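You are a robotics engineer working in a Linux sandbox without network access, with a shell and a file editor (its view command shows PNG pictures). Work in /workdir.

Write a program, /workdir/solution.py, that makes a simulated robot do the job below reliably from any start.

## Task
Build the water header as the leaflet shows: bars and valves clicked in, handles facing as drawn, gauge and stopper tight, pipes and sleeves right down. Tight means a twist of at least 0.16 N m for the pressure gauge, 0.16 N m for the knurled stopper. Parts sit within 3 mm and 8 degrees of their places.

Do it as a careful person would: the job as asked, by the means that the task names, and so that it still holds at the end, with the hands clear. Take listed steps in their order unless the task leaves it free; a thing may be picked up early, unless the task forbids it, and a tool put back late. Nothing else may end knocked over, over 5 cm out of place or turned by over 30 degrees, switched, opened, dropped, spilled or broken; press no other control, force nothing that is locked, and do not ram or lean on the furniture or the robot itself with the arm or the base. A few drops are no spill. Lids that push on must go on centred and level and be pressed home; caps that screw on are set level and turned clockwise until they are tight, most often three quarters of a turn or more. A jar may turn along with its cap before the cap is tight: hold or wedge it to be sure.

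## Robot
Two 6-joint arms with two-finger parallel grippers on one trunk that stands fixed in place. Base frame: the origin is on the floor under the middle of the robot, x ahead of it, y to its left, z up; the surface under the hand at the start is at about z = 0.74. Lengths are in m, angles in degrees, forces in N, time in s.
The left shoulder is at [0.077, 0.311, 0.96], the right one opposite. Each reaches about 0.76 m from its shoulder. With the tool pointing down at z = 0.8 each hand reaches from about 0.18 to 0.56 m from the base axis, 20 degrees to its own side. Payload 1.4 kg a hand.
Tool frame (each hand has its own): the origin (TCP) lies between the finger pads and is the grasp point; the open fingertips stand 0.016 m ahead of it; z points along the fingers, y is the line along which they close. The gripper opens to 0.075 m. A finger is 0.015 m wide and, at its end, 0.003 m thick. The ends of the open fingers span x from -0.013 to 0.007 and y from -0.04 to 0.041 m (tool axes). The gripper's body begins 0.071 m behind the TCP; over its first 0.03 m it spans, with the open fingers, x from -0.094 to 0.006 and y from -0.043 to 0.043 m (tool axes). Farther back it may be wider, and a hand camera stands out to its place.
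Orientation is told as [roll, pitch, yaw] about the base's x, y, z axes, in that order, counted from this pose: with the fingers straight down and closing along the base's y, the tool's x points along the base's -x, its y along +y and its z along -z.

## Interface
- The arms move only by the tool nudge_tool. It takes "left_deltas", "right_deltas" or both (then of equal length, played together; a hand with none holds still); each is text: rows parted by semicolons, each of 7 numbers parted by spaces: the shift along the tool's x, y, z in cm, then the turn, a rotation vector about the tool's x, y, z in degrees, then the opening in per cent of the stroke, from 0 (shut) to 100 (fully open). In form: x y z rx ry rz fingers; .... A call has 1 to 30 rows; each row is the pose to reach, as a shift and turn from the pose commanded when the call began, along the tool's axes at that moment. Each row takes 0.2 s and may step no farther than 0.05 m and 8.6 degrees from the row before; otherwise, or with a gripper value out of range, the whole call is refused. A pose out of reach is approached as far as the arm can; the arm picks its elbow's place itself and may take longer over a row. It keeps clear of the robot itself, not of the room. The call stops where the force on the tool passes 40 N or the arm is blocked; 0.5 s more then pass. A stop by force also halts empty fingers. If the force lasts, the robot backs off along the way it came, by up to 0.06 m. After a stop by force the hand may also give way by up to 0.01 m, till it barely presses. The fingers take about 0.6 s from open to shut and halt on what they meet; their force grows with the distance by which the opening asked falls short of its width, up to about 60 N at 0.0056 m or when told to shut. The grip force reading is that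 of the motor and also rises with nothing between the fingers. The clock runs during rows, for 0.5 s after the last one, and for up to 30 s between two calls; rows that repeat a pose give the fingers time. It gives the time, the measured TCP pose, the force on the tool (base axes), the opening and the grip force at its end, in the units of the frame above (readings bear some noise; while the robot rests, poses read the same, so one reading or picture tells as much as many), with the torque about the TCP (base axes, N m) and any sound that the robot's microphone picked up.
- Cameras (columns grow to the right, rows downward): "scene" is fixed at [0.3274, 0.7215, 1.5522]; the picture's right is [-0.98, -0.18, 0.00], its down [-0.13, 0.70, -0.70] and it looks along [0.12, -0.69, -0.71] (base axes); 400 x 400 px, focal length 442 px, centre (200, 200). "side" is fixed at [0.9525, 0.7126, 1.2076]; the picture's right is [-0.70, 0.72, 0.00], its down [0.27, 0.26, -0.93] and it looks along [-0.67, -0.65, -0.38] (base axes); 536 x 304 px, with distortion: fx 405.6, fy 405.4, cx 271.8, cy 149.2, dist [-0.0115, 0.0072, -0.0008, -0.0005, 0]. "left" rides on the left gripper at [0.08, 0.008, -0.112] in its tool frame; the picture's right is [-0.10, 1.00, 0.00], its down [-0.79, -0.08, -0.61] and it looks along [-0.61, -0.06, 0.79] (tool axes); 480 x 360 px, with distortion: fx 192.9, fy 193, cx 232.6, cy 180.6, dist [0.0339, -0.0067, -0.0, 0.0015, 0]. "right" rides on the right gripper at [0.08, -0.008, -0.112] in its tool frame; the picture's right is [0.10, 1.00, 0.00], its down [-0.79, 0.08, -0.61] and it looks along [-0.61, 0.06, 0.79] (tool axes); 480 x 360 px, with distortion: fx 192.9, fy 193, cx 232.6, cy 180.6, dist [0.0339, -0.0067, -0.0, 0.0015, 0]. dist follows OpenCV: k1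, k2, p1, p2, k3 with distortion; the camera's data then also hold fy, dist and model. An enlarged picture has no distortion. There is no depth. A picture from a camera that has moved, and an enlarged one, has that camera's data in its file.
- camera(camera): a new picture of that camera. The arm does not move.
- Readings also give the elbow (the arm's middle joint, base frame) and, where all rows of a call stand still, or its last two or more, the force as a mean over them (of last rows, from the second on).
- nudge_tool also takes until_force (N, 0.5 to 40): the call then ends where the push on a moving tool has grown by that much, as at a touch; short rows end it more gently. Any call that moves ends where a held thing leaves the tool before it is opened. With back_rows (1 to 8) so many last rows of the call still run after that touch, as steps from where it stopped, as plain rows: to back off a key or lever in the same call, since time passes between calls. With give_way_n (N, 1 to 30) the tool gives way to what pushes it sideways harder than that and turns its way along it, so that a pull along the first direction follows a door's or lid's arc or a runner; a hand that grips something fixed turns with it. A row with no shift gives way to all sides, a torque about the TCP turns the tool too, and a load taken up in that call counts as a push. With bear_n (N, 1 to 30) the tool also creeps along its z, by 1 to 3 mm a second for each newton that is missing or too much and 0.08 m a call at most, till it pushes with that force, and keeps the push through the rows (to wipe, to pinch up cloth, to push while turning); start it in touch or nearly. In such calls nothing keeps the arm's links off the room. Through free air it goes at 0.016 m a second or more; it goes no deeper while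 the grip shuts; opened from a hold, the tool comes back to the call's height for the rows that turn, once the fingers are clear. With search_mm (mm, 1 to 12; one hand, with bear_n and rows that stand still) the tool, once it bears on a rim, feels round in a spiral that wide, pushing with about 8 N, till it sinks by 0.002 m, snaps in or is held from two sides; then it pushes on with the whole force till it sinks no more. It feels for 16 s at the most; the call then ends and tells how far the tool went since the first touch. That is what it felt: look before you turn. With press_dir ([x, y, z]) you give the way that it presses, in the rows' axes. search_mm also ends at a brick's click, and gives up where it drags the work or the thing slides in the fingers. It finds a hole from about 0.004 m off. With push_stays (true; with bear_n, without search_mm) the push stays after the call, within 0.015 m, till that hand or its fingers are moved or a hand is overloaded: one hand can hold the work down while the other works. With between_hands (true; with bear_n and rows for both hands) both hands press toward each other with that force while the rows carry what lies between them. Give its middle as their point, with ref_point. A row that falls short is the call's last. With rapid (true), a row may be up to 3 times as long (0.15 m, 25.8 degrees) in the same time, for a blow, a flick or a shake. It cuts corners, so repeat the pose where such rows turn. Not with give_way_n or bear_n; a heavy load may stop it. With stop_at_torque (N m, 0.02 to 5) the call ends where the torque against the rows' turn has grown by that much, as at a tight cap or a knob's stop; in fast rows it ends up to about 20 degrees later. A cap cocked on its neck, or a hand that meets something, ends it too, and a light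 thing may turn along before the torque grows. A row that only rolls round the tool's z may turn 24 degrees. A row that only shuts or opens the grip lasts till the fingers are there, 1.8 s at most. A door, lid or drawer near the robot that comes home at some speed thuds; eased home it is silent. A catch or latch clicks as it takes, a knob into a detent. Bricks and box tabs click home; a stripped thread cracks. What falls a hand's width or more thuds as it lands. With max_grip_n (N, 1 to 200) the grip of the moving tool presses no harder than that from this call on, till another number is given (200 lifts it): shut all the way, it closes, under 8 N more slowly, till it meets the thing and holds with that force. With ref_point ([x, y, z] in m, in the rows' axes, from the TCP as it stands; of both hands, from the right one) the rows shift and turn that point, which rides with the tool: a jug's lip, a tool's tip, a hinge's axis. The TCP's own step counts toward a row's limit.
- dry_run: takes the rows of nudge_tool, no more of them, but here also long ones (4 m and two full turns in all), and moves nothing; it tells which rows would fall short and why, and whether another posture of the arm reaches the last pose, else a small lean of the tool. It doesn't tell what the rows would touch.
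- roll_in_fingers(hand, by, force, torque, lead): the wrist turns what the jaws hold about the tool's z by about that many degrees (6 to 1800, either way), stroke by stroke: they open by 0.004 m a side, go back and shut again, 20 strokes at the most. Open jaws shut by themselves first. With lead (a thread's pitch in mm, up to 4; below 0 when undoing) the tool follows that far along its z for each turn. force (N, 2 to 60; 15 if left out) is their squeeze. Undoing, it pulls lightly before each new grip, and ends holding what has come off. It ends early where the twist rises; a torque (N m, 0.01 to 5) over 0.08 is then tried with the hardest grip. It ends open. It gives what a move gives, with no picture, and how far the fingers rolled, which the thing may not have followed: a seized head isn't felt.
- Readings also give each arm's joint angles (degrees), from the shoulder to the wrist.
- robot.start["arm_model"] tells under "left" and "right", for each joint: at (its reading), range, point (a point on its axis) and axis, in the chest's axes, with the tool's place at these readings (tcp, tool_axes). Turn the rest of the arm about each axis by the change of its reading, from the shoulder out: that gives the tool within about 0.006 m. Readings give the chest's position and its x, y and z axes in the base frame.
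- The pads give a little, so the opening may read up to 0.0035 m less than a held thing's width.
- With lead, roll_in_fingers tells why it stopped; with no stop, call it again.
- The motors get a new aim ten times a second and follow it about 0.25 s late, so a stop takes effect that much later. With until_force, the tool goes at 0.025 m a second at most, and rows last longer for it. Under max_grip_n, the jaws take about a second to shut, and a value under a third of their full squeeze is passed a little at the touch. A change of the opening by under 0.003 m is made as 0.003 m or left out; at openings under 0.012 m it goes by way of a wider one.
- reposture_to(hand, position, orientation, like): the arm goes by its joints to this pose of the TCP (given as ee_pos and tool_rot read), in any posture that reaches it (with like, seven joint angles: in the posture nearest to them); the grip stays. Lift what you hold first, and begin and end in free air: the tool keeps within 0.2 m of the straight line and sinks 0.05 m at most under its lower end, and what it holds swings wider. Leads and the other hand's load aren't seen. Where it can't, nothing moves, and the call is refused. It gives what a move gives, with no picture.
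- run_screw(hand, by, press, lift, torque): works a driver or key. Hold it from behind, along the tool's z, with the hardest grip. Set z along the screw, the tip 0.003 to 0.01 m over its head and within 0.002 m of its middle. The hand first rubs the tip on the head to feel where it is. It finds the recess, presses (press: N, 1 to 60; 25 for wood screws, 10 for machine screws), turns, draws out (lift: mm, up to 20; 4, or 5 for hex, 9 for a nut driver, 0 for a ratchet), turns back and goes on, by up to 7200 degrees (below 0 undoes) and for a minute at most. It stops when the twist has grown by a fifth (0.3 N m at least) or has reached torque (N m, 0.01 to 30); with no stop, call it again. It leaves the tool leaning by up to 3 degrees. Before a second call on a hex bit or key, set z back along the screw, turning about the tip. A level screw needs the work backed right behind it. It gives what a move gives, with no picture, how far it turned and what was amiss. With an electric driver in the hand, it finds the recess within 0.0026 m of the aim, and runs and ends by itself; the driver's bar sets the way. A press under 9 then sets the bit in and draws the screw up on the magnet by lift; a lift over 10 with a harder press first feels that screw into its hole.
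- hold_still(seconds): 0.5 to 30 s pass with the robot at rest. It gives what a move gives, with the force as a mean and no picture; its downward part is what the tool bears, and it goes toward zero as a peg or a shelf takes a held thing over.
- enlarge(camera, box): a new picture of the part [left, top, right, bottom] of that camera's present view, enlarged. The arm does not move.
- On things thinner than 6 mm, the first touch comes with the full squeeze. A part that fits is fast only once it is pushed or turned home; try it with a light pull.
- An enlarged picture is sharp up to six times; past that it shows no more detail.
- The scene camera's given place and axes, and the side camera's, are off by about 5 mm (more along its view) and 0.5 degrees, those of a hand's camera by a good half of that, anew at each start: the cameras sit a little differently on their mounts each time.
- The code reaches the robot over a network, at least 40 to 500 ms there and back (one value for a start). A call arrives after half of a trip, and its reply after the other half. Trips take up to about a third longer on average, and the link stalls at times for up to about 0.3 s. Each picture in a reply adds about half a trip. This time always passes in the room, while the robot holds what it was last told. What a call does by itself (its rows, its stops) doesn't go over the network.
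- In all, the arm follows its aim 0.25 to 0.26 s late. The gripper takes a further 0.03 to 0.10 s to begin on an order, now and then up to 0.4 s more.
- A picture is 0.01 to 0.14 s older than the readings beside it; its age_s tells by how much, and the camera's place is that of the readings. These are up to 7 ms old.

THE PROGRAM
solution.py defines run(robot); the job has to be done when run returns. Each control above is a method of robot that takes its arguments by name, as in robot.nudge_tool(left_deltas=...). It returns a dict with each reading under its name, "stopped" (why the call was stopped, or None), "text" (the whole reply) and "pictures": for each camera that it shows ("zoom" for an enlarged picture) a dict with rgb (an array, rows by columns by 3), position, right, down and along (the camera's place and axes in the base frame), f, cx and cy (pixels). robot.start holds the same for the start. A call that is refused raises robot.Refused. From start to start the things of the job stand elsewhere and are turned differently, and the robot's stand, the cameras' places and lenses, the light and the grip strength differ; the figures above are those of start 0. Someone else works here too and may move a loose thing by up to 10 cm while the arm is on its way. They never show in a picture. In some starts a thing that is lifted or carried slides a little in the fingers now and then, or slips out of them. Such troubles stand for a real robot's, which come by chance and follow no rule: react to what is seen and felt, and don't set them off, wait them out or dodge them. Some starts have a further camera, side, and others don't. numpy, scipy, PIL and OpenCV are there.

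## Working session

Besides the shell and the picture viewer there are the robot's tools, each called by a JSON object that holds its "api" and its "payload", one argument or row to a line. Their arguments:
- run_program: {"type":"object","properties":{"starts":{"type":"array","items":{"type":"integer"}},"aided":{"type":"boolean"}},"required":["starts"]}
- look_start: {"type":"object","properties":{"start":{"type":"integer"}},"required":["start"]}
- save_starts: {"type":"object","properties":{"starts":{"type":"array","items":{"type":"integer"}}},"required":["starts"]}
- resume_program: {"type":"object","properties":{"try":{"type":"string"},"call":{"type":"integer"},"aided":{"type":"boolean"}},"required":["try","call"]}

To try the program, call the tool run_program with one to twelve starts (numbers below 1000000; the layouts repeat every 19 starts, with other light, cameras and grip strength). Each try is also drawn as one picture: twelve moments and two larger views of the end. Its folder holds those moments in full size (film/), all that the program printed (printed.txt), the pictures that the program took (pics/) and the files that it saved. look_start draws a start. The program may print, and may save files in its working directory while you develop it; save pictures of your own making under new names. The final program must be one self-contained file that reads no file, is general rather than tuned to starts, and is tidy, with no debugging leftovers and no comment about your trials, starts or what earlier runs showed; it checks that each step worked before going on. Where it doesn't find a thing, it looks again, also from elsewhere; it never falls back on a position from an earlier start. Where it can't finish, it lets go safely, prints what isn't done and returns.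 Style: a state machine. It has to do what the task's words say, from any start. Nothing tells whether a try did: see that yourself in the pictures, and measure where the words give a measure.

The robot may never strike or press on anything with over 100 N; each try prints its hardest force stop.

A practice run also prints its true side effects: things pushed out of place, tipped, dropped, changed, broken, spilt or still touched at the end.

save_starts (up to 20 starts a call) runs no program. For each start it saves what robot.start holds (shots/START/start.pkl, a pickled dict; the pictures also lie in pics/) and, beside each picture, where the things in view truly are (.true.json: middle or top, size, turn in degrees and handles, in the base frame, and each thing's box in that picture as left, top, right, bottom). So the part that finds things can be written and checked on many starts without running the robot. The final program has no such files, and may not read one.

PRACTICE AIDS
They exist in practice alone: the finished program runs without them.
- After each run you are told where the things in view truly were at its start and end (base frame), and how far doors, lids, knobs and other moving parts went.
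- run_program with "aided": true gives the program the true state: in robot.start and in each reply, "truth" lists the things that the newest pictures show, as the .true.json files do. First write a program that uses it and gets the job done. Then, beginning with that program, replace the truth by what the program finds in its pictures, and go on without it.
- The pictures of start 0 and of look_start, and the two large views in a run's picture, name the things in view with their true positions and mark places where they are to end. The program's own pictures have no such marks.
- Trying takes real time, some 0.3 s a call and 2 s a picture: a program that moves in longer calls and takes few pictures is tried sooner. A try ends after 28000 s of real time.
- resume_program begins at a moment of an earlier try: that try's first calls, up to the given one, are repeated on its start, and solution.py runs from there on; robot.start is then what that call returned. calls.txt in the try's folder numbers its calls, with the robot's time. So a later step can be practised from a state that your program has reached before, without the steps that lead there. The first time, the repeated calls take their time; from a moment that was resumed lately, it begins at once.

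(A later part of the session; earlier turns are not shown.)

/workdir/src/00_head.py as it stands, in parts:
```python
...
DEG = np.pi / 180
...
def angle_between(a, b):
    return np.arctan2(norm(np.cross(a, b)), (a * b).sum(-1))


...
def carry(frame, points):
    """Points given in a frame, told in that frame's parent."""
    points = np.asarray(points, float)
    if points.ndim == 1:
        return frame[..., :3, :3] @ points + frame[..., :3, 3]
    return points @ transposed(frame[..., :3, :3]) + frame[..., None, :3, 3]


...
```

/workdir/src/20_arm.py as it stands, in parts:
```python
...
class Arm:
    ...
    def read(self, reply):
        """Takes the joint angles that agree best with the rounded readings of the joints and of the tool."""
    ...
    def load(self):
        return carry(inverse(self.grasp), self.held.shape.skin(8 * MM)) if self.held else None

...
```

```bash
cd /workdir; cat build.py debug.py dev.py ed.py L T; ls exp data
```

```text
"""build.py [extra.py ...] -> solution.py = src/*.py (+ debug + extras)"""
import sys, glob
parts=[open(f).read().rstrip('\n') for f in sorted(glob.glob('/workdir/src/*.py'))]
if len(sys.argv)>1:
    parts.append(open('/workdir/debug.py').read())
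    parts+=[open(f).read() for f in sys.argv[1:] if f!='-']
s='\n\n\n'.join(parts)+'\n'
compile(s,'solution.py','exec'); open('/workdir/solution.py','w').write(s); print(len(s.splitlines()),'lines')
# ---- development only
import pickle, time, os, traceback
np.set_printoptions(precision=2,suppress=True,linewidth=200)
class DBG: calls=0; t0=time.time(); fits=0; simt=0; pics=True; truth=None; file=None
def log(*a):
    if DBG.file is None: DBG.file=open('log.txt','a')
    print('[%d %.0fs r%.0f]'%(DBG.calls,DBG.simt,time.time()-DBG.t0),*a,file=DBG.file,flush=True)
def fmt(d): return '%s mm %s deg'%((d[:3]/MM).round(1),(d[3:]/DEG).round(1))
def desc(T):
    z=T[:3,2]; return 'at %s az %.0f tilt %.0f'%((T[:3,3]/MM).round(1),np.arctan2(z[1],z[0])/DEG,np.arccos(np.clip(-z[2],-1,1))/DEG)
class Proxy:
    def __init__(s,r): s.r=r; s.start=r.start; s.Refused=r.Refused; DBG.truth=r.start.get('truth'); s.last=r.start
    def __getattr__(s,n):
        f=getattr(s.r,n)
        def g(**k):
            DBG.calls+=1
            r=f(**k); DBG.simt=r.get('time_s',DBG.simt)
            if 'truth' in r: DBG.truth=r['truth']
            if n not in('camera','enlarge'):
                s.last=r; h=k.get('hand') or ('left' if 'left_deltas' in k else 'right')
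                extra=[l for l in r['text'].split('\n') if l and not l.startswith(('left_','right_','chest','time_s','truth','stops so far')) and 'joints allow' not in l]
                o={a:b for a,b in k.items() if 'deltas' not in a and a not in('position','orientation','hand')}
                if set(o)-{'max_grip_n'} or extra or DBG.verbose: log('   call',n,h,o,'F',r[h+'_ft_force'],'w',r[h+'_gripper_width'],'|',' / '.join(extra)[:500])
            return r
        return g
DBG.verbose=False
def draw(view,outline,k=1,text=''):
    im=cv2.resize(np.clip(view.rgb[...,::-1],0,255).astype('u1'),None,fx=k,fy=k,interpolation=cv2.INTER_CUBIC)
    for p,s in zip((outline.pixels+.5)*k-.5,getattr(outline,'share',np.ones(len(outline.points)))):
        cv2.circle(im,(int(p[0]*16),int(p[1]*16)),10,(0,255,0) if s>.4 else (255,0,255),-1,cv2.LINE_AA,4)
    cv2.putText(im,text,(3,12),0,.42,(255,255,0)); return im
_fit=Cell.fit
def _dfit(self,views,*a,**k):
    T=[x.frame for x in self.arms]; t=time.time(); f=_fit(self,views,*a,**k); out=[]
    for i,(view,o) in enumerate(zip(views,f.outlines)):
        if DBG.pics:
            os.makedirs('fit',exist_ok=True); cv2.imwrite('fit/%04d_%d.jpg'%(DBG.calls,i),draw(view,o,1,''))
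        out.append('%.2f/%d'%((o.share*o.length).sum()/(o.length.sum()+1e-9),len(o.points)))
    log('   fit',*[x.hand[0]+' '+fmt(difference(x.frame,t0))+(' held %.2f'%x.held.support if x.held else '') for x,t0 in zip(self.arms,T) if x.palm in f.slots],'sup',*out,'%.1fs'%(time.time()-t))
    return f
Cell.fit=_dfit
def _named():
    out={}
    for n,v in list(globals().items()):
        if isinstance(v,(Shape,type)) and not n.startswith('_'): out[n]=v
        elif isinstance(v,dict) and n.isupper(): out.update({(n,k):x for k,x in v.items() if isinstance(x,Shape) and not isinstance(k,Shape)})
        elif isinstance(v,list) and n.isupper(): out.update({(n,k):x for k,x in enumerate(v) if isinstance(x,Shape)})
    return out
def checkpoint(obj,name):
    ids={id(v):k for k,v in _named().items()}
    class P(pickle.Pickler):
        def persistent_id(s,o): return 'robot' if isinstance(o,Proxy) else ids.get(id(o))
    os.makedirs('ck',exist_ok=True)
    P(open('ck/%04d_%s.pkl'%(DBG.calls,name),'wb')).dump((obj,DBG.calls)); log('checkpoint',name)
def restore(f,robot=None):
    names=_named()
    class U(pickle.Unpickler):
        def persistent_load(s,k): return robot if k=='robot' else names[k]
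    obj,DBG.calls=U(open(f,'rb')).load(); return obj
_tap=Cell.tap
def _dtap(self,arm,step):
    q=arm.q; _tap(self,arm,step); log('   tap',step/DEG,'got',(arm.q-q)/DEG)
Cell.tap=_dtap
"""dev helpers: exec(open('/workdir/dev.py').read())"""
import glob, json, pickle, os, time, sys
for _f in sorted(glob.glob('/workdir/src/*.py')): exec(compile(open(_f).read(),_f,'exec'))
np.set_printoptions(precision=2,suppress=True,linewidth=170)
def load_pic(f):
    c=json.load(open(f[:-4]+'.json')); c['rgb']=cv2.imread(f)[...,::-1]; return c
def draw(view,bodies,k=1,outline=None,text=''):
    im=cv2.resize(np.clip(view.rgb[...,::-1],0,255).astype('u1'),None,fx=k,fy=k,interpolation=cv2.INTER_CUBIC)
    o=outline or Outline(view,Scene(bodies),np.ones(len(bodies),bool))
    sh=getattr(o,'share',np.ones(len(o.points)))
    for p,s in zip((o.pixels+.5)*k-.5,sh):
        cv2.circle(im,(int(p[0]*16),int(p[1]*16)),10,(0,255,0) if s>.4 else (255,0,255),-1,cv2.LINE_AA,4)
    cv2.putText(im,text,(3,12),0,.42,(255,255,0))
    return im
def sheet(ims,cols,out='/workdir/tmp/m.png'):
    h=max(i.shape[0] for i in ims); w=max(i.shape[1] for i in ims); M=np.zeros((-(-len(ims)//cols)*h,cols*w,3),'u1')
    for k,i in enumerate(ims): r,c=divmod(k,cols); M[r*h:r*h+i.shape[0],c*w:c*w+i.shape[1]]=i
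    cv2.imwrite(out,M)
def load_sv(n):
    start,rec=pickle.load(open('/workdir/data/sv/%d.pkl'%n,'rb'))
    for r in rec: r[2]['rgb']=cv2.imdecode(r[2]['rgb'],1)
    return start,rec
class Replay:
    def __init__(s,start): s.start=start; s.pic=None
    def camera(s,camera): return {'pictures':{camera:s.pic}}
def replay(n,cls=None):
    start,rec=load_sv(n); c=(cls or Cell)(Replay(start)); V={'fingers':[],'survey':[],'leaflet':[],'leafzoom':[]}; q0=[a.q for a in c.arms]
    for a in c.arms: a.take(a.model.joints(leaning(np.array([.27,SHOULDER[a.hand][1]*1.47,1.0]),SHOULDER[a.hand][1]*1.4,0))); a.parked=a.q
    for tag,h,p,w,_ in rec:
        a=c.arms[h=='right']; c.robot.pic=p; a.width=w; V[tag].append(c.snap(a)); a.take(a.parked)
        if tag=='fingers' and len(V[tag])%2==0: c.calibrate_camera(a,V[tag][-2:])
    return c,V
def yawed(x,y,z,a): return pose([x,y,z],turn(Z*a*DEG))
def shape_of(n):
    col=RED if('red' in n or 'hot' in n) else BLUE
    return PIPES[col] if 'pipe' in n else SLEEVE if 'sleeve' in n else BARS[col] if 'bar' in n else VALVES[col]
TRUTH=pickle.load(open('/workdir/data/truth.pkl','rb'))
def crops(views,things,body,k=4,n=6,size=160):
    out=[]
    for v in sorted(views,key=lambda v:-v.still().sight(body))[:n]:
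        v=v.still(); p,d=v.project(body.middle); r=1.25*body.shape.size*v.f/d+3; s=size/(2*r)
        M=np.array([[s,0,size/2-s*p[0]],[0,s,size/2-s*p[1]]]); im=cv2.warpAffine(np.clip(v.rgb[...,::-1],0,255).astype('u1'),M,(size,size),flags=cv2.INTER_CUBIC)
        B=things+([] if body in things else [body]); o=Outline(v,Scene(B),np.array([b is body for b in B])); o.measure(np.zeros(len(o.points))); sh=o.match(np.zeros(len(o.points)),1.3*o.step+.15*MM*o.scale)[1]
        for q,x in zip(o.pixels@M[:,:2].T+M[:,2],sh): cv2.circle(im,(int(q[0]*16),int(q[1]*16)),12,(0,255,0) if x>.4 else (255,0,255),-1,cv2.LINE_AA,4)
        out.append(np.ascontiguousarray(im[::-1,::-1]))
    while len(out)<n: out.append(np.zeros((size,size,3),'u1'))
    cv2.putText(out[0],'%s %.2f'%(body.name,body.support),(2,10),0,.38,(255,255,255))
    return out
def sub(f,a,b,n=1):
    f='/workdir/'+f; s=open(f).read(); assert a in s,(f,a); open(f,'w').write(s.replace(a,b) if n==0 else s.replace(a,b,n))
def between(f,a,b,new):
    f='/workdir/'+f; s=open(f).read(); i=s.index(a); j=s.index(b,i+1) if b else len(s); open(f,'w').write(s[:i]+new+s[j:])
#!/bin/bash
cut -c1-${2:-230} /workdir/runs/$1*/log.txt | grep -v "call .* {} F.*| *\(.* joints allow a turn[^/]*\)\?$" | sed 's/[a-z]* joints allow a turn.*\]//'
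#!/bin/bash
# T script args... : runs the script on two cores, splitting the args
export OMP_NUM_THREADS=1 OPENBLAS_NUM_THREADS=1 OPENCV_FOR_THREADS_NUM=1
s=$1; shift; A=(); B=(); i=0
for x in ${@:-$(seq 0 18)}; do if ((i%2)); then B+=($x); else A+=($x); fi; i=$((i+1)); done
(python $s ${A[@]} 2>&1 > /workdir/tmp/o1.txt) & (python $s ${B[@]} 2>&1 > /workdir/tmp/o2.txt); wait
cat /workdir/tmp/o1.txt /workdir/tmp/o2.txt | sort -s -n -k1,1
data:
close17
col0.npy
id17
id36
rec17.pkl
rec3.pkl
scene0.pkl
scene1.pkl
scene10.pkl
scene11.pkl
scene12.pkl
scene13.pkl
scene14.pkl
scene15.pkl
scene16.pkl
scene17.pkl
scene18.pkl
scene2.pkl
scene3.pkl
scene4.pkl
scene5.pkl
scene6.pkl
scene7.pkl
scene8.pkl
scene9.pkl
sv
truth.pkl

exp:
base0.py
closeups.py
colour0.py
colour1.py
e1.py
e10.py
e11.py
e12.py
e13.py
e14.py
e15.py
e16.py
e17.py
e18.py
e2.py
e3.py
e4.py
e5.py
e6.py
e7.py
e8.py
e9.py
fingers.py
fingers2.py
ident.py
ident_fit.py
ident_reg.py
ident_reg2.py
measure0.py
measure1.py
s17.py
sk.py
t_chart.py
t_plan.py
```

```bash
cd /workdir && cat exp/sk.py exp/e14.py exp/e18.py exp/t_chart.py
```

```text
def gripat(centre,az,tilt,depth,axes=np.eye(3)):
    return pose(np.array(centre)*MM,axes)@leaning(np.zeros(3),az*DEG,tilt*DEG)@pose(np.array([4-depth/4,0,-depth])*MM)
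def around(b,r=.02): return b.middle+np.vstack([np.eye(3),-np.eye(3)])*r
def approach(c,arm,target,back,tol=(2,2),tries=3):
    bias=np.zeros(6)
    for i in range(tries):
        path=arm.model.joints(blend(arm.frame,target,np.array([.25,.5,.7,.85,.95,1])))
        c.follow(arm,path+bias*np.array([.3,.6,1,1,1,1])[:,None]); e=difference(arm.frame,target)
        log('approach',fmt(e),'dq',(arm.q-path[-1])/DEG)
        if norm(e[:2])<tol[0]*MM and abs(e[2])<tol[1]*MM: break
        if i<tries-1: bias+=.8*(path[-1]-arm.q); c.glide(arm,back)
def pick(c,arm,part,G,width,force=200,lift=.04,room=.018):
    c.grip(arm,width+room)
    c.travel(arm,part.frame@G@pose(-.035*Z))
    part.cov=part.cov+doubt(1,.5,.5,1)
    c.look(arm,around(part,min(part.shape.size,.05)))
    T=part.frame@G; approach(c,arm,T,T@pose(-.03*Z))
    c.grip(arm,0,force); c.command(arm,[arm.sent]*2); log('gripped',arm.width,fmt(difference(arm.frame,T)))
    arm.hold(part); part.cov=doubt(1.5,1.5,2,2)
    c.glide(arm,shifted(arm.frame,lift*Z)); c.look(arm,around(part,min(part.shape.size,.05)))
    log('grasp vs plan',fmt(difference(arm.grasp,G)),'F',arm.force)
def err(arm,goal): return fmt(difference(arm.held.frame,goal))
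def push(c,arm,point,forces,goal=None):
    for F in forces:
        q=arm.q+arm.strain(arm.q,-F*Z,carry(inverse(arm.frame),point)); T=tool_frame(arm.hand,q)
        c.command(arm,list(blend(arm.sent,T,np.array([.35,.7,1,1,1]))))
        log('push',F,'F',arm.force,desc(arm.frame),err(arm,goal) if goal is not None else '',c.stopped)
        if c.stopped or 'heard' in c.text: break
def relax(c,arm): c.command(arm,list(blend(arm.sent,arm.reading,np.array([.35,.7,1,1]))))
def lags(arm): return (joint_angles(arm.hand,arm.sent)-arm.q-arm.droop(arm.q))/DEG
GAIN=np.array([1.0,1,.8,1.0,1.4,1.4])
def rest(arm): return arm.q+arm.lag.mean(0)+arm.droop(arm.q)
def tap(c,arm,dq):
    if not hasattr(arm,'thr'): arm.thr=np.array([[.6,2.5,1.5,1.6,1.4,1.4]]*2)*DEG
    side=(dq>0).astype(int); J=np.arange(6); q=arm.q; s=np.sign(dq)
    base=rest(arm); c.strive(arm,np.array([base+s*(arm.thr[side,J]+GAIN*abs(dq)),base+dq]))
    got=arm.q-q
    arm.thr[side,J]+=abs(s)*np.clip(.7*GAIN*(abs(dq)-s*got)+.15*DEG*(s*got<.3*abs(dq)),-.4*DEG,.35*DEG)
    log('   tap',dq/DEG,'got',got/DEG)
def landing(arm,entry,W):
    """joint changes that put the held part at entry"""
    G=inverse(arm.grasp); free=[0,1,3,4,5]; q=arm.q.copy()
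    for it in range(3):
        F=arm.model.frame(q)@G; J=(difference(arm.model.frame(q+1e-5*np.eye(6))@G,F)/1e-5)[free]*W
        q[free]+=np.linalg.solve(J@J.T+np.diag(np.array([.004,0,.004,.008,.008])**2),J@(difference(entry,F)*W)-np.array([.004,0,.004,.008,.008])**2*(q-arm.q)[free])
    p=arm.q.copy()
    for it in range(3):
        F=arm.model.frame(p)@G; p[1]+=(entry-F)[2,3]/((arm.model.frame(p+1e-5*np.eye(6)[1])@G-F)[2,3]/1e-5)
    return q-arm.q,difference(arm.model.frame(p)@G,entry),p
def line_up(c,arm,entry,W,tol,n=10):
    for i in range(n):
        dq,e,p=landing(arm,entry,W); log('line',fmt(e),'height %.1f'%((arm.held.frame-entry)[2,3]/MM))
        if norm(e[:2])+W[5]*abs(e[5])<tol: return True
        dq[1]=0; dq[abs(dq)<np.array([.03,0,0,.06,.12,.15])*DEG]=0
        tap(c,arm,np.clip(dq,-1.2*DEG,1.2*DEG))
def drop(c,arm,entry,W,depth):
    dq,e,p=landing(arm,shifted(entry,-depth*Z),W); base=rest(arm); d=np.eye(6)[1]*(p-arm.q)
    lag=np.eye(6)[1]*(arm.lag[1]-arm.lag[0])/2
    c.strive(arm,np.array([base+lag+d*s for s in(.25,.5,.75,1,1)])); log('dropped',err(arm,entry),arm.force,lags(arm))
def shove(arm,F,point):
    out=unit((point-SHOULDER[arm.hand])*[1,1,0]); P=carry(inverse(arm.frame),point)
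    for r in np.arange(0,.7,.05):
        dq=arm.strain(arm.q,F*(r*out-Z),P)
        if abs(dq[3:]).max()<7*DEG: break
    return dq
def push(c,arm,point,forces,goal=None,part=None):
    for F in forces:
        T=tool_frame(arm.hand,arm.q+shove(arm,F,point))
        c.command(arm,list(blend(arm.sent,T,np.array([.5,1,1,1]))))
        log('push',F,'F',arm.force,desc(arm.frame),err(arm,goal) if goal is not None else '',c.stopped)
        if c.stopped or 'heard' in c.text: break
def truth(n): return [t for t in DBG.truth if t['name']==n]

def settle(c,arm,T,tol=(1.2,1.2),n=6):
    W=np.array([1,1,1,.02,.02,.02]); lam=np.array([.004,.004,.05,.004,.012,.012])**2
    for i in range(n):
        e=difference(T,arm.frame); log('settle',fmt(-e))
        if norm(e[:2])<tol[0]*MM and abs(e[2])<tol[1]*MM: return
        J=difference(arm.model.frame(arm.q+1e-5*np.eye(6)),arm.frame)/1e-5*W
        dq=np.linalg.solve(J@J.T+np.diag(lam),J@(e*W)); dq[abs(dq)<np.array([.03,.06,.3,.1,.2,.3])*DEG]=0
        tap(c,arm,np.clip(dq,-1.2*DEG,1.2*DEG))
def pick(c,arm,part,G,width,force=200,lift=.04,room=.018,weight=.4):
    c.grip(arm,width+room)
    c.travel(arm,part.frame@G@pose(-.035*Z))
    part.cov=part.cov+doubt(1,.1,.1,1)
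    c.look(arm,around(part,min(part.shape.size,.05)))
    T=part.frame@G; c.glide(arm,shifted(T,.001*Z),step=.008); settle(c,arm,T)
    c.grip(arm,0,force); c.command(arm,[arm.sent]); log('gripped',arm.width,fmt(difference(arm.frame,T)))
    arm.hold(part); part.cov=doubt(1,.7,1.5,1.5); arm.weight=weight
    c.glide(arm,shifted(arm.frame,lift*Z)); c.look(arm,around(part,min(part.shape.size,.05)))
    log('grasp vs plan',fmt(difference(arm.grasp,G)),'F',arm.force)
def release(c,arm,back=.04):
    c.grip(arm,arm.width+.014); arm.let_go(); c.glide(arm,arm.frame@pose(-back*Z))
def watch_pose(c,arm,point,eye0,n=3000):
    az=RNG.uniform(-np.pi,np.pi,n); tilt=RNG.uniform(35,88,n)*DEG; d=RNG.uniform(.17,.36,n)
    T=leaning(np.zeros(3),az,tilt)@pose(np.zeros(3),turn(np.outer(RNG.normal(size=n)*30*DEG,Z)))
    ray=T[:,:3,:3]@unit(np.array([-.25,0,1])); T[:,:3,3]=point-ray*d[:,None]-T[:,:3,:3]@arm.camera[:3,3]
    q=arm.model.joints(T); cross=abs(np.cross(ray,unit((point-eye0)*[1,1,0]))[:,2])
    cost=np.where(slack(q)>8*DEG,d/.15+3*(1-cross)+.3*abs(q[:,4:]).sum(1),np.inf); best=np.argsort(cost)[:150]; best=best[np.isfinite(cost[best])]
    sc=c.obstacles(arm); room=clearances(arm,T[best],.075,sc)
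    for i in best[room>.025]:
        eye=point-ray[i]*d[i]; depth=sc.cast(eye,unit(point+np.array([[0,0,.005],[0,0,-.005],[0,0,0]])-eye))[0]
        if depth.min()>d[i]-.02: log('watch',desc(T[i]),'d',d[i],'cross',cross[i]); return T[i]
def stereo(c,L,R,zoom,loose):
    views=[]
    for a in(L,R):
        v=c.snap(a); views+=[v,c.snap(a,v.box_round(zoom))]
    for a in c.arms: a.palm.cov=a.model.doubt(a.q)+doubt(1,1,.2,.2)
    for b in loose: b.cov=doubt(1.5,1,1.5,1.5)
    F=Fit(views,c.things+L.bodies[:3]+R.bodies[:3],c.things).run(1,3)
    for v,o in zip(views,F.outlines): DBG.fits+=1; cv2.imwrite('st%d.jpg'%DBG.fits,draw(v,o))

def upgrade(c):
    for a in c.arms:
        m=a.model; k=np.r_[0:21,27:39]; n=Calibration(a.hand); n.state[k]=m.state; n.cov[np.ix_(k,k)]=m.cov; a.model=n
        if hasattr(a,'thr'): del a.thr
def stereo(c,L,R,zoom,wide=False):
    views=[]
    for a in(L,R):
        if wide: v=c.snap(a); views.append(v); a.lens=v
        a.lens.frame=a.frame@a.camera; views.append(c.snap(a,a.lens.box_round(zoom)))
    c.fit(views,int(wide))
def insert(c,L,R,part,base,mouth,name,tol=.0004,off=np.zeros(3)):
    W=np.array([1,1,1,.025,.025,.0])
    def entry():
        F=base.frame@mouth; return shifted(pose(F[:3,3],turn_onto(part.frame[:3,2],F[:3,2])@part.frame[:3,:3]),off)
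    zoom=carry(base.frame@mouth,np.vstack([np.eye(3),-np.eye(3)])*.025)
    c.travel(L,shifted(base.frame@mouth,.03*Z)@L.grasp); c.look(L)
    c.travel(R,watch_pose(c,R,zoom.mean(0),(L.frame@L.camera)[:3,3])); c.look(R)
    c.glide(L,shifted(entry(),[.002,0,.008])@L.grasp,step=.007)
    part.cov=part.cov+doubt(1.5,.7,1.5,.1); base.cov=base.cov+doubt(1,.5,1.5,.5)
    stereo(c,L,R,zoom,True); checkpoint(c,name+'hover')
    for i in range(4):
        line_up(c,L,entry(),W,tol); stereo(c,L,R,zoom); e=landing(L,entry(),W)[1]; log('check',fmt(e))
        if norm(e[:2])<tol*1.3: break
    checkpoint(c,name+'lined')
    drop(c,L,entry(),W,.007); stereo(c,L,R,zoom); log('seen',err(L,entry())); checkpoint(c,name+'dropped')
def run(robot):
    robot=Proxy(robot); DBG.pics=False
    c=restore('/workdir/runs/022_start17/ck/0232_sleevehover.pkl',robot); L,R=c.arms
    for a in c.arms: a.sticking=np.array([STICKING]*2); a.model.state[21]=.07*DEG
    s=L.held; p=named(c,'red pipe stub')[1]; mouth=p.frame@pose([0,0,.08]); zoom=carry(mouth,np.vstack([np.eye(3),-np.eye(3)])*.025)
    out=unit((s.middle-SHOULDER['left'])*[1,1,0]); side=np.cross(Z,out); B=np.array([out,side,Z]); W=np.array([1,1,1,.005,.005,.002]); R0=s.frame[:3,:3]
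    def e(): return B@(s.frame[:3,3]-carry(p.frame,[0,0,.08]))/MM
    def entry():
        F=p.frame@pose([0,0,.08]); return pose(F[:3,3],turn_onto(R0[:,2],F[:3,2])@R0)
    def m(): return B@-L.miss(inverse(L.grasp),entry(),True)[0][:3]/MM
    def see(n):
        before=m(); p.cov=p.cov+doubt(.1,.01,.1,.01); stereo(c,L,R,zoom); log('SEE',n,'pred',before[:2],'land',m()[:2],'now',e(),'tilt %.1f'%(angle_between(s.frame[:3,2],p.frame[:3,2])/DEG),'q1 %.2f'%(L.q[0]/DEG))
    for k in range(7):
        c.glide(L,shifted(L.frame,.03*Z),step=.007); c.glide(L,shifted(entry(),[.003,.003,.03])@L.grasp); c.glide(L,shifted(entry(),[0,0,.011])@L.grasp,step=.006); see('hover')
        for i in range(7):
            if e()[2]<3: c.swing(L,-.6*DEG); see('raised')
            if c.steer(L,inverse(L.grasp),entry(),W,.00028,True,0): break
            c.steer(L,inverse(L.grasp),entry(),W,.00025,True,4); see('lined')
        c.swing(L,L.miss(inverse(L.grasp),shifted(entry(),-.008*Z),True)[2]); see('DROPPED')
SURVEY=((.40,.10,1.00,-15,10),(.27,.13,1.0,-25,2),(.27,.36,1.0,0,2),(.40,.42,.97,-60,25),(.43,.44,1.0,8,10),(.54,.36,.98,5,25),(.42,.30,1.0,0,10),(.42,.17,.97,50,25),(.52,.12,.98,-20,25))
def run(robot):
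    robot=Proxy(robot); c=Cell(robot); rec=[]
    def shot(arm,tag,box=None):
        p=robot.camera(camera=arm.hand)['pictures'][arm.hand] if box is None else robot.enlarge(camera=arm.hand,box=box)['pictures']['zoom']
        p=dict(p); p['rgb']=cv2.imencode('.png',np.asarray(p['rgb'],'u1'))[1]; rec.append((tag,arm.hand,p,arm.width,DBG.truth))
    for arm in c.arms:
        s=1 if arm.hand=='left' else -1
        for i,(x,y,z,a,t) in enumerate(SURVEY):
            c.travel(arm,leaning(np.array([x,s*y,z]),s*a*DEG,t*DEG))
            if i==0:
                for w in(.035,.075): c.grip(arm,w); shot(arm,'fingers',[130,100,340,258])
            shot(arm,'survey')
        if s==1:
            c.travel(arm,leaning(np.array([.50,.08,1.03]),0,55*DEG)); shot(arm,'leaflet'); shot(arm,'leafzoom',[110,0,370,195])
        c.travel(arm,leaning(np.array([.27,s*.44,1.0]),s*25*DEG,0))
    start={k:v for k,v in robot.start.items() if k not in('pictures',)}
    pickle.dump((start,rec),open('rec.pkl','wb'))
exec(open('/workdir/dev.py').read())
def compare(c,n):
    from scipy.optimize import linear_sum_assignment
    pairs=[]
    for shape in {shape_of(t['name']) for t in TRUTH[n]}:
        T=[t for t in TRUTH[n] if shape_of(t['name']) is shape]; B=[b for b in c.things if b.shape is shape]
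        if not B: continue
        D=np.minimum(norm(np.array([t['centre'] for t in T])[:,None]-np.array([b.middle for b in B])),.06)
        pairs+=[(T[i],B[j]) for i,j in zip(*linear_sum_assignment(D))]
    A=np.array([t['centre'] for t,b in pairs]); P=np.array([b.middle for t,b in pairs]); w=norm(A-P)<.04
    for it in range(4):
        a=(A[:,0]+1j*A[:,1]); p=P[:,0]+1j*P[:,1]; r=((a-a[w].mean())*np.conj(p-p[w].mean()))[w].sum(); r/=abs(r); e=(p-p[w].mean())*r+a[w].mean()-a; w=abs(e)<max(.003,2*np.median(abs(e)))
    bad=[]
    for (t,b),x,dz in zip(pairs,e,(P-A)[:,2]):
        tilt=angle_between(b.frame[:3,2],Z)/DEG
        if b.shape.reversible: tilt=min(tilt,180-tilt)
        tt=min(t['tilt'],180-t['tilt']) if b.shape.reversible else t['tilt']
        if abs(x)>.003 or abs(dz)>.003 or abs(tilt-tt)>(14 if b.shape is SLEEVE else 6): bad.append('%s e%.0f dz%.0f tilt %.0f/%.0f q%.2f'%(b.name,abs(x)*1e3,dz*1e3,tilt,t['tilt'],b.quality))
    c.to_true=lambda q:((q[0]+1j*q[1])-p[w].mean())*r+a[w].mean()
    return ' '.join('%s%.0f'%(b.name.split()[-1][:2],100*b.quality) for b in c.things[7:])+'\n%d      MISSING %s '%(n,c.missing())+'; '.join(bad)
def chart(n):
    c,V=replay(n,Chart); S=V['survey']; T=[time.time()]
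    for a in c.arms: c.learn_tint(a,[v for v in S if v.arm is a])
    c.find_board([S[0],S[9]])
    c.review([S[i+9*k] for i in (0,1,8,6,3,2,7) for k in (0,1)],2); T.append(time.time())
    c.find_furniture(S); T.append(time.time())
    c.review(S,2); T.append(time.time())
    c.find_parts(S,c.region()); T.append(time.time())
    print(n,round(T[-1]-T[0]),compare(c,n),flush=True)
    pickle.dump([(b.name,b.frame) for b in c.things],open('/workdir/data/scene%d.pkl'%n,'wb'))
    return c,S
if __name__=='__main__':
    for n in map(int,sys.argv[1:]): chart(n)
```

```bash
cd /workdir && cat > tmp/ls.py <<'E'
exec(open('/workdir/dev.py').read())
for n in range(19):
    S=pickle.load(open('data/scene%d.pkl'%n,'rb')); B=dict(S)['board']
    out=[]
    for name,F in S[5:]:
        if name in KINDS:
            sh=KINDS[name][0]; m=carry(F,sh.middle); t=angle_between(F[:3,2],Z)/DEG
            if sh.reversible: t=min(t,180-t)
            if 'pipe' in name and t<10: continue
            if 'bar' in name: out.append('%s(%.0f,%.0f,%.0f) capaz%.0f portaz%.0f t%.0f pitch%.0f'%(name[:1].upper(),*(m*1e3-[0,0,740]),np.arctan2(F[1,1],F[0,1])/DEG,np.arctan2(F[1,2],F[0,2])/DEG,t,np.arcsin(F[2,1])/DEG))
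            elif 'valve' in name: out.append('%sv(%.0f,%.0f,%.0f)'%(name[0],*(m*1e3-[0,0,740]))+(' h%.0f'%(np.arctan2(-F[1,0],-F[0,0])/DEG) if t<15 else ' t%.0f az%.0f hz%.1f'%(t,np.arctan2(F[1,2],F[0,2])/DEG,-F[2,0])))
            elif name=='sleeve':
                if t>20 or m[2]<.757: out.append('s(%.0f,%.0f,%.0f)'%(*(m*1e3-[0,0,740]),)+(' t%.0f az%.0f'%(t,np.arctan2(F[1,2],F[0,2])/DEG) if t>20 else ''))
            else: out.append('%s(%.0f,%.0f,%.0f)'%(name[:2],*(m*1e3-[0,0,740]))+(' t%.0f'%t if t>10 else ''))
        else: out.append('T(%.0f,%.0f)'%tuple(F[:2,3]*1e3))
    print(n,'B(%.0f,%.0f)'%tuple(B[:2,3]*1e3),' '.join(out))
E
python tmp/ls.py
```

```text
0 B(502,-19) T(412,281) T(423,-366) H(415,193,29) capaz111 portaz-159 t90 pitch-0 C(246,240,24) capaz-45 portaz46 t85 pitch4 ga(553,-323,23) st(489,-426,22) rv(410,-415,40) h170 bv(425,-316,38) h173 bv(417,-366,40) h172 bv(484,-191,19) t83 az82 hz0.9 rv(352,-510,20) t78 az125 hz0.7
1 B(503,34) T(507,349) T(503,-271) C(354,252,14) capaz-67 portaz23 t91 pitch-0 H(499,173,27) capaz-75 portaz15 t90 pitch-2 ga(578,-221,28) rv(498,-322,38) h179 bv(498,-221,38) h-180 rv(428,-431,17) t89 az178 hz1.0 bv(498,-171,39) h-179 bv(498,-271,38) h-180 st(721,-332,16) s(447,-406,12) s(471,-129,8)
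2 B(503,-15) T(508,300) T(516,-348) H(503,302,36) capaz72 portaz127 t1 pitch-0 C(331,305,23) capaz122 portaz-147 t94 pitch-5 ga(642,-285,22) rv(513,-399,39) h-177 bv(546,-175,34) h107 st(593,-397,21) rv(514,-449,39) h-178 bv(510,-298,38) h-178 bv(512,-349,38) h-177
3 B(503,31) T(508,385) T(452,-301) C(378,260,21) capaz114 portaz-156 t90 pitch-4 H(503,385,38) capaz99 portaz-156 t0 pitch0 rv(438,-349,39) h169 ga(736,-165,23) rv(429,-398,39) h169 bv(456,-251,39) h170 bv(447,-300,39) h170 bv(464,-201,39) h169 st(751,-305,16)
4 B(504,29) T(537,393) T(477,-291) H(532,325,28) capaz-86 portaz4 t91 pitch1 C(354,384,22) capaz136 portaz-134 t94 pitch-4 ga(688,-243,23) st(554,-339,20) rv(474,-342,39) h-178 bv(468,-192,39) h-177 rv(523,-469,18) t91 az-89 hz1.0 bv(472,-292,39) h-177 s(449,-134,8) bv(471,-242,38) h-177
5 B(502,33) T(534,355) T(496,-271) C(406,400,26) capaz-152 portaz-62 t85 pitch-6 H(529,357,37) capaz75 portaz155 t1 pitch-0 ga(631,-215,23) rv(490,-322,38) h178 bv(492,-222,38) h179 bv(492,-172,39) h179 rv(534,-433,13) t93 az-167 hz0.1 bv(491,-272,38) h178 st(745,-284,16) s(425,-410,10) t90 az-89
6 B(499,33) T(432,369) T(506,-272) C(335,204,26) capaz-115 portaz-26 t82 pitch-6 H(435,298,29) capaz98 portaz-172 t89 pitch-0 ga(579,-221,28) rv(502,-322,38) h-179 bv(462,-122,34) h77 bv(500,-222,38) h-179 bv(501,-272,38) h-179 st(646,-319,15) t90 rv(465,-459,13) t90 az140 hz0.1
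7 B(501,33) T(515,346) T(446,-257) H(530,233,29) capaz-100 portaz-10 t90 pitch0 ga(525,-214,28) rv(436,-307,38) h175 bv(488,-122,35) h-14 bv(444,-207,39) h175 bv(440,-257,38) h175 s(399,-394,9) t84 az-108 C(385,361,24) capaz-89 portaz0 t66 pitch-2 st(738,-325,16) rv(656,-421,11) t89 az-45 hz0.1
8 B(556,83) T(445,393) T(559,-172) C(302,262,20) capaz-27 portaz63 t68 pitch-0 H(440,392,36) capaz103 portaz-129 t1 pitch1 bv(553,-172,40) h-178 rv(553,-271,41) h-179 bv(552,-222,41) h-180 ga(633,-171,28) rv(588,-434,11) t90 az-93 hz-0.0 st(637,-274,28) t55 s(590,-370,9) t81 az90
9 B(501,80) T(435,404) T(498,-225) C(366,315,30) capaz109 portaz-161 t88 pitch-0 H(465,372,30) capaz125 portaz-145 t89 pitch0 ga(574,-176,28) st(573,-276,20) rv(493,-275,39) h178 bv(459,-73,34) h103 bv(493,-176,39) h180 bv(493,-225,40) h179 rv(516,-376,19) t90 az178 hz1.0
10 B(501,-68) T(442,249) T(492,-374) H(437,248,36) capaz102 portaz76 t1 pitch-1 C(296,157,24) capaz-178 portaz-88 t90 pitch-5 ga(637,-269,22) st(566,-427,20) rv(486,-425,38) h179 bv(489,-324,37) h180 bv(490,-273,38) h179 bv(487,-374,38) h179 rv(588,-543,13) t90 az38 hz0.1 s(457,-519,8)
11 B(504,80) T(448,403) T(431,-246) H(435,464,30) capaz-75 portaz15 t92 pitch0 C(288,430,12) capaz-66 portaz24 t92 pitch1 ga(518,-224,28) rv(393,-340,39) h162 st(485,-318,22) bv(458,-150,38) h162 rv(409,-293,39) h162 bv(425,-245,39) h161 bv(442,-197,39) h161 s(457,-106,7) s(329,-360,10) t89 az-106
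12 B(500,31) T(494,329) T(500,-274) C(368,244,30) capaz72 portaz162 t89 pitch1 H(489,331,36) capaz74 portaz142 t1 pitch-0 ga(575,-224,28) rv(496,-324,38) h179 bv(499,-124,34) h99 bv(496,-224,38) h-179 st(706,-328,16) rv(551,-474,18) t89 az-123 hz1.0 bv(496,-274,38) h-180
13 B(506,28) T(473,366) T(484,-255) C(327,373,24) capaz-115 portaz-26 t83 pitch-5 H(443,434,30) capaz85 portaz175 t90 pitch-0 ga(559,-207,28) rv(478,-304,39) h180 bv(480,-155,39) h179 bv(479,-205,39) h179 rv(450,-450,12) t91 az139 hz0.1 bv(478,-254,39) h179 st(728,-288,16) s(425,-124,23) t21 az64
14 B(500,-63) T(465,247) T(407,-349) C(335,318,29) capaz3 portaz93 t89 pitch6 H(454,170,30) capaz96 portaz-174 t90 pitch-0 ga(480,-298,29) rv(402,-399,39) h-179 bv(400,-299,39) h-179 bv(399,-249,39) h-178 bv(401,-349,39) h-179 rv(472,-553,18) t91 az142 hz1.0 s(349,-204,9) t89 az-91 st(482,-397,22)
15 B(502,32) T(481,351) T(371,-256) H(515,238,28) capaz-88 portaz2 t90 pitch1 C(345,335,23) capaz119 portaz-150 t101 pitch-5 ga(443,-202,27) st(448,-302,20) bv(366,-256,38) h-176 bv(556,-126,34) h100 bv(363,-207,38) h-176 rv(368,-307,38) h-175 rv(493,-456,16) t90 az-55 hz1.0
16 B(502,82) T(431,386) T(505,-224) H(409,480,30) capaz-54 portaz36 t90 pitch-0 C(286,351,22) capaz101 portaz-170 t101 pitch3 st(581,-274,19) bv(498,-124,38) h-178 rv(499,-274,39) h180 bv(498,-175,39) h-178 rv(629,-384,11) t90 az155 hz0.1 ga(697,-132,22) bv(499,-225,39) h-179 s(458,-362,10) t88 az74
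17 B(549,84) T(465,431) T(467,-232) C(388,289,29) capaz-105 portaz-15 t91 pitch-0 H(460,431,36) capaz97 portaz71 t0 pitch-0 ga(542,-184,28) st(540,-283,21) rv(514,-432,19) t89 az-131 hz1.0 bv(463,-132,39) h178 rv(460,-282,40) h180 bv(462,-182,39) h179 bv(461,-232,40) h179
18 B(502,34) T(492,353) T(511,-261) H(487,399,30) capaz97 portaz-173 t91 pitch-0 C(395,267,32) capaz108 portaz-162 t85 pitch-0 ga(585,-210,27) rv(507,-312,38) h-179 bv(504,-162,38) h-179 rv(570,-443,18) t92 az115 hz1.0 bv(505,-211,38) h-179 bv(506,-262,38) h-179 s(452,-401,9) st(749,-313,15)
```

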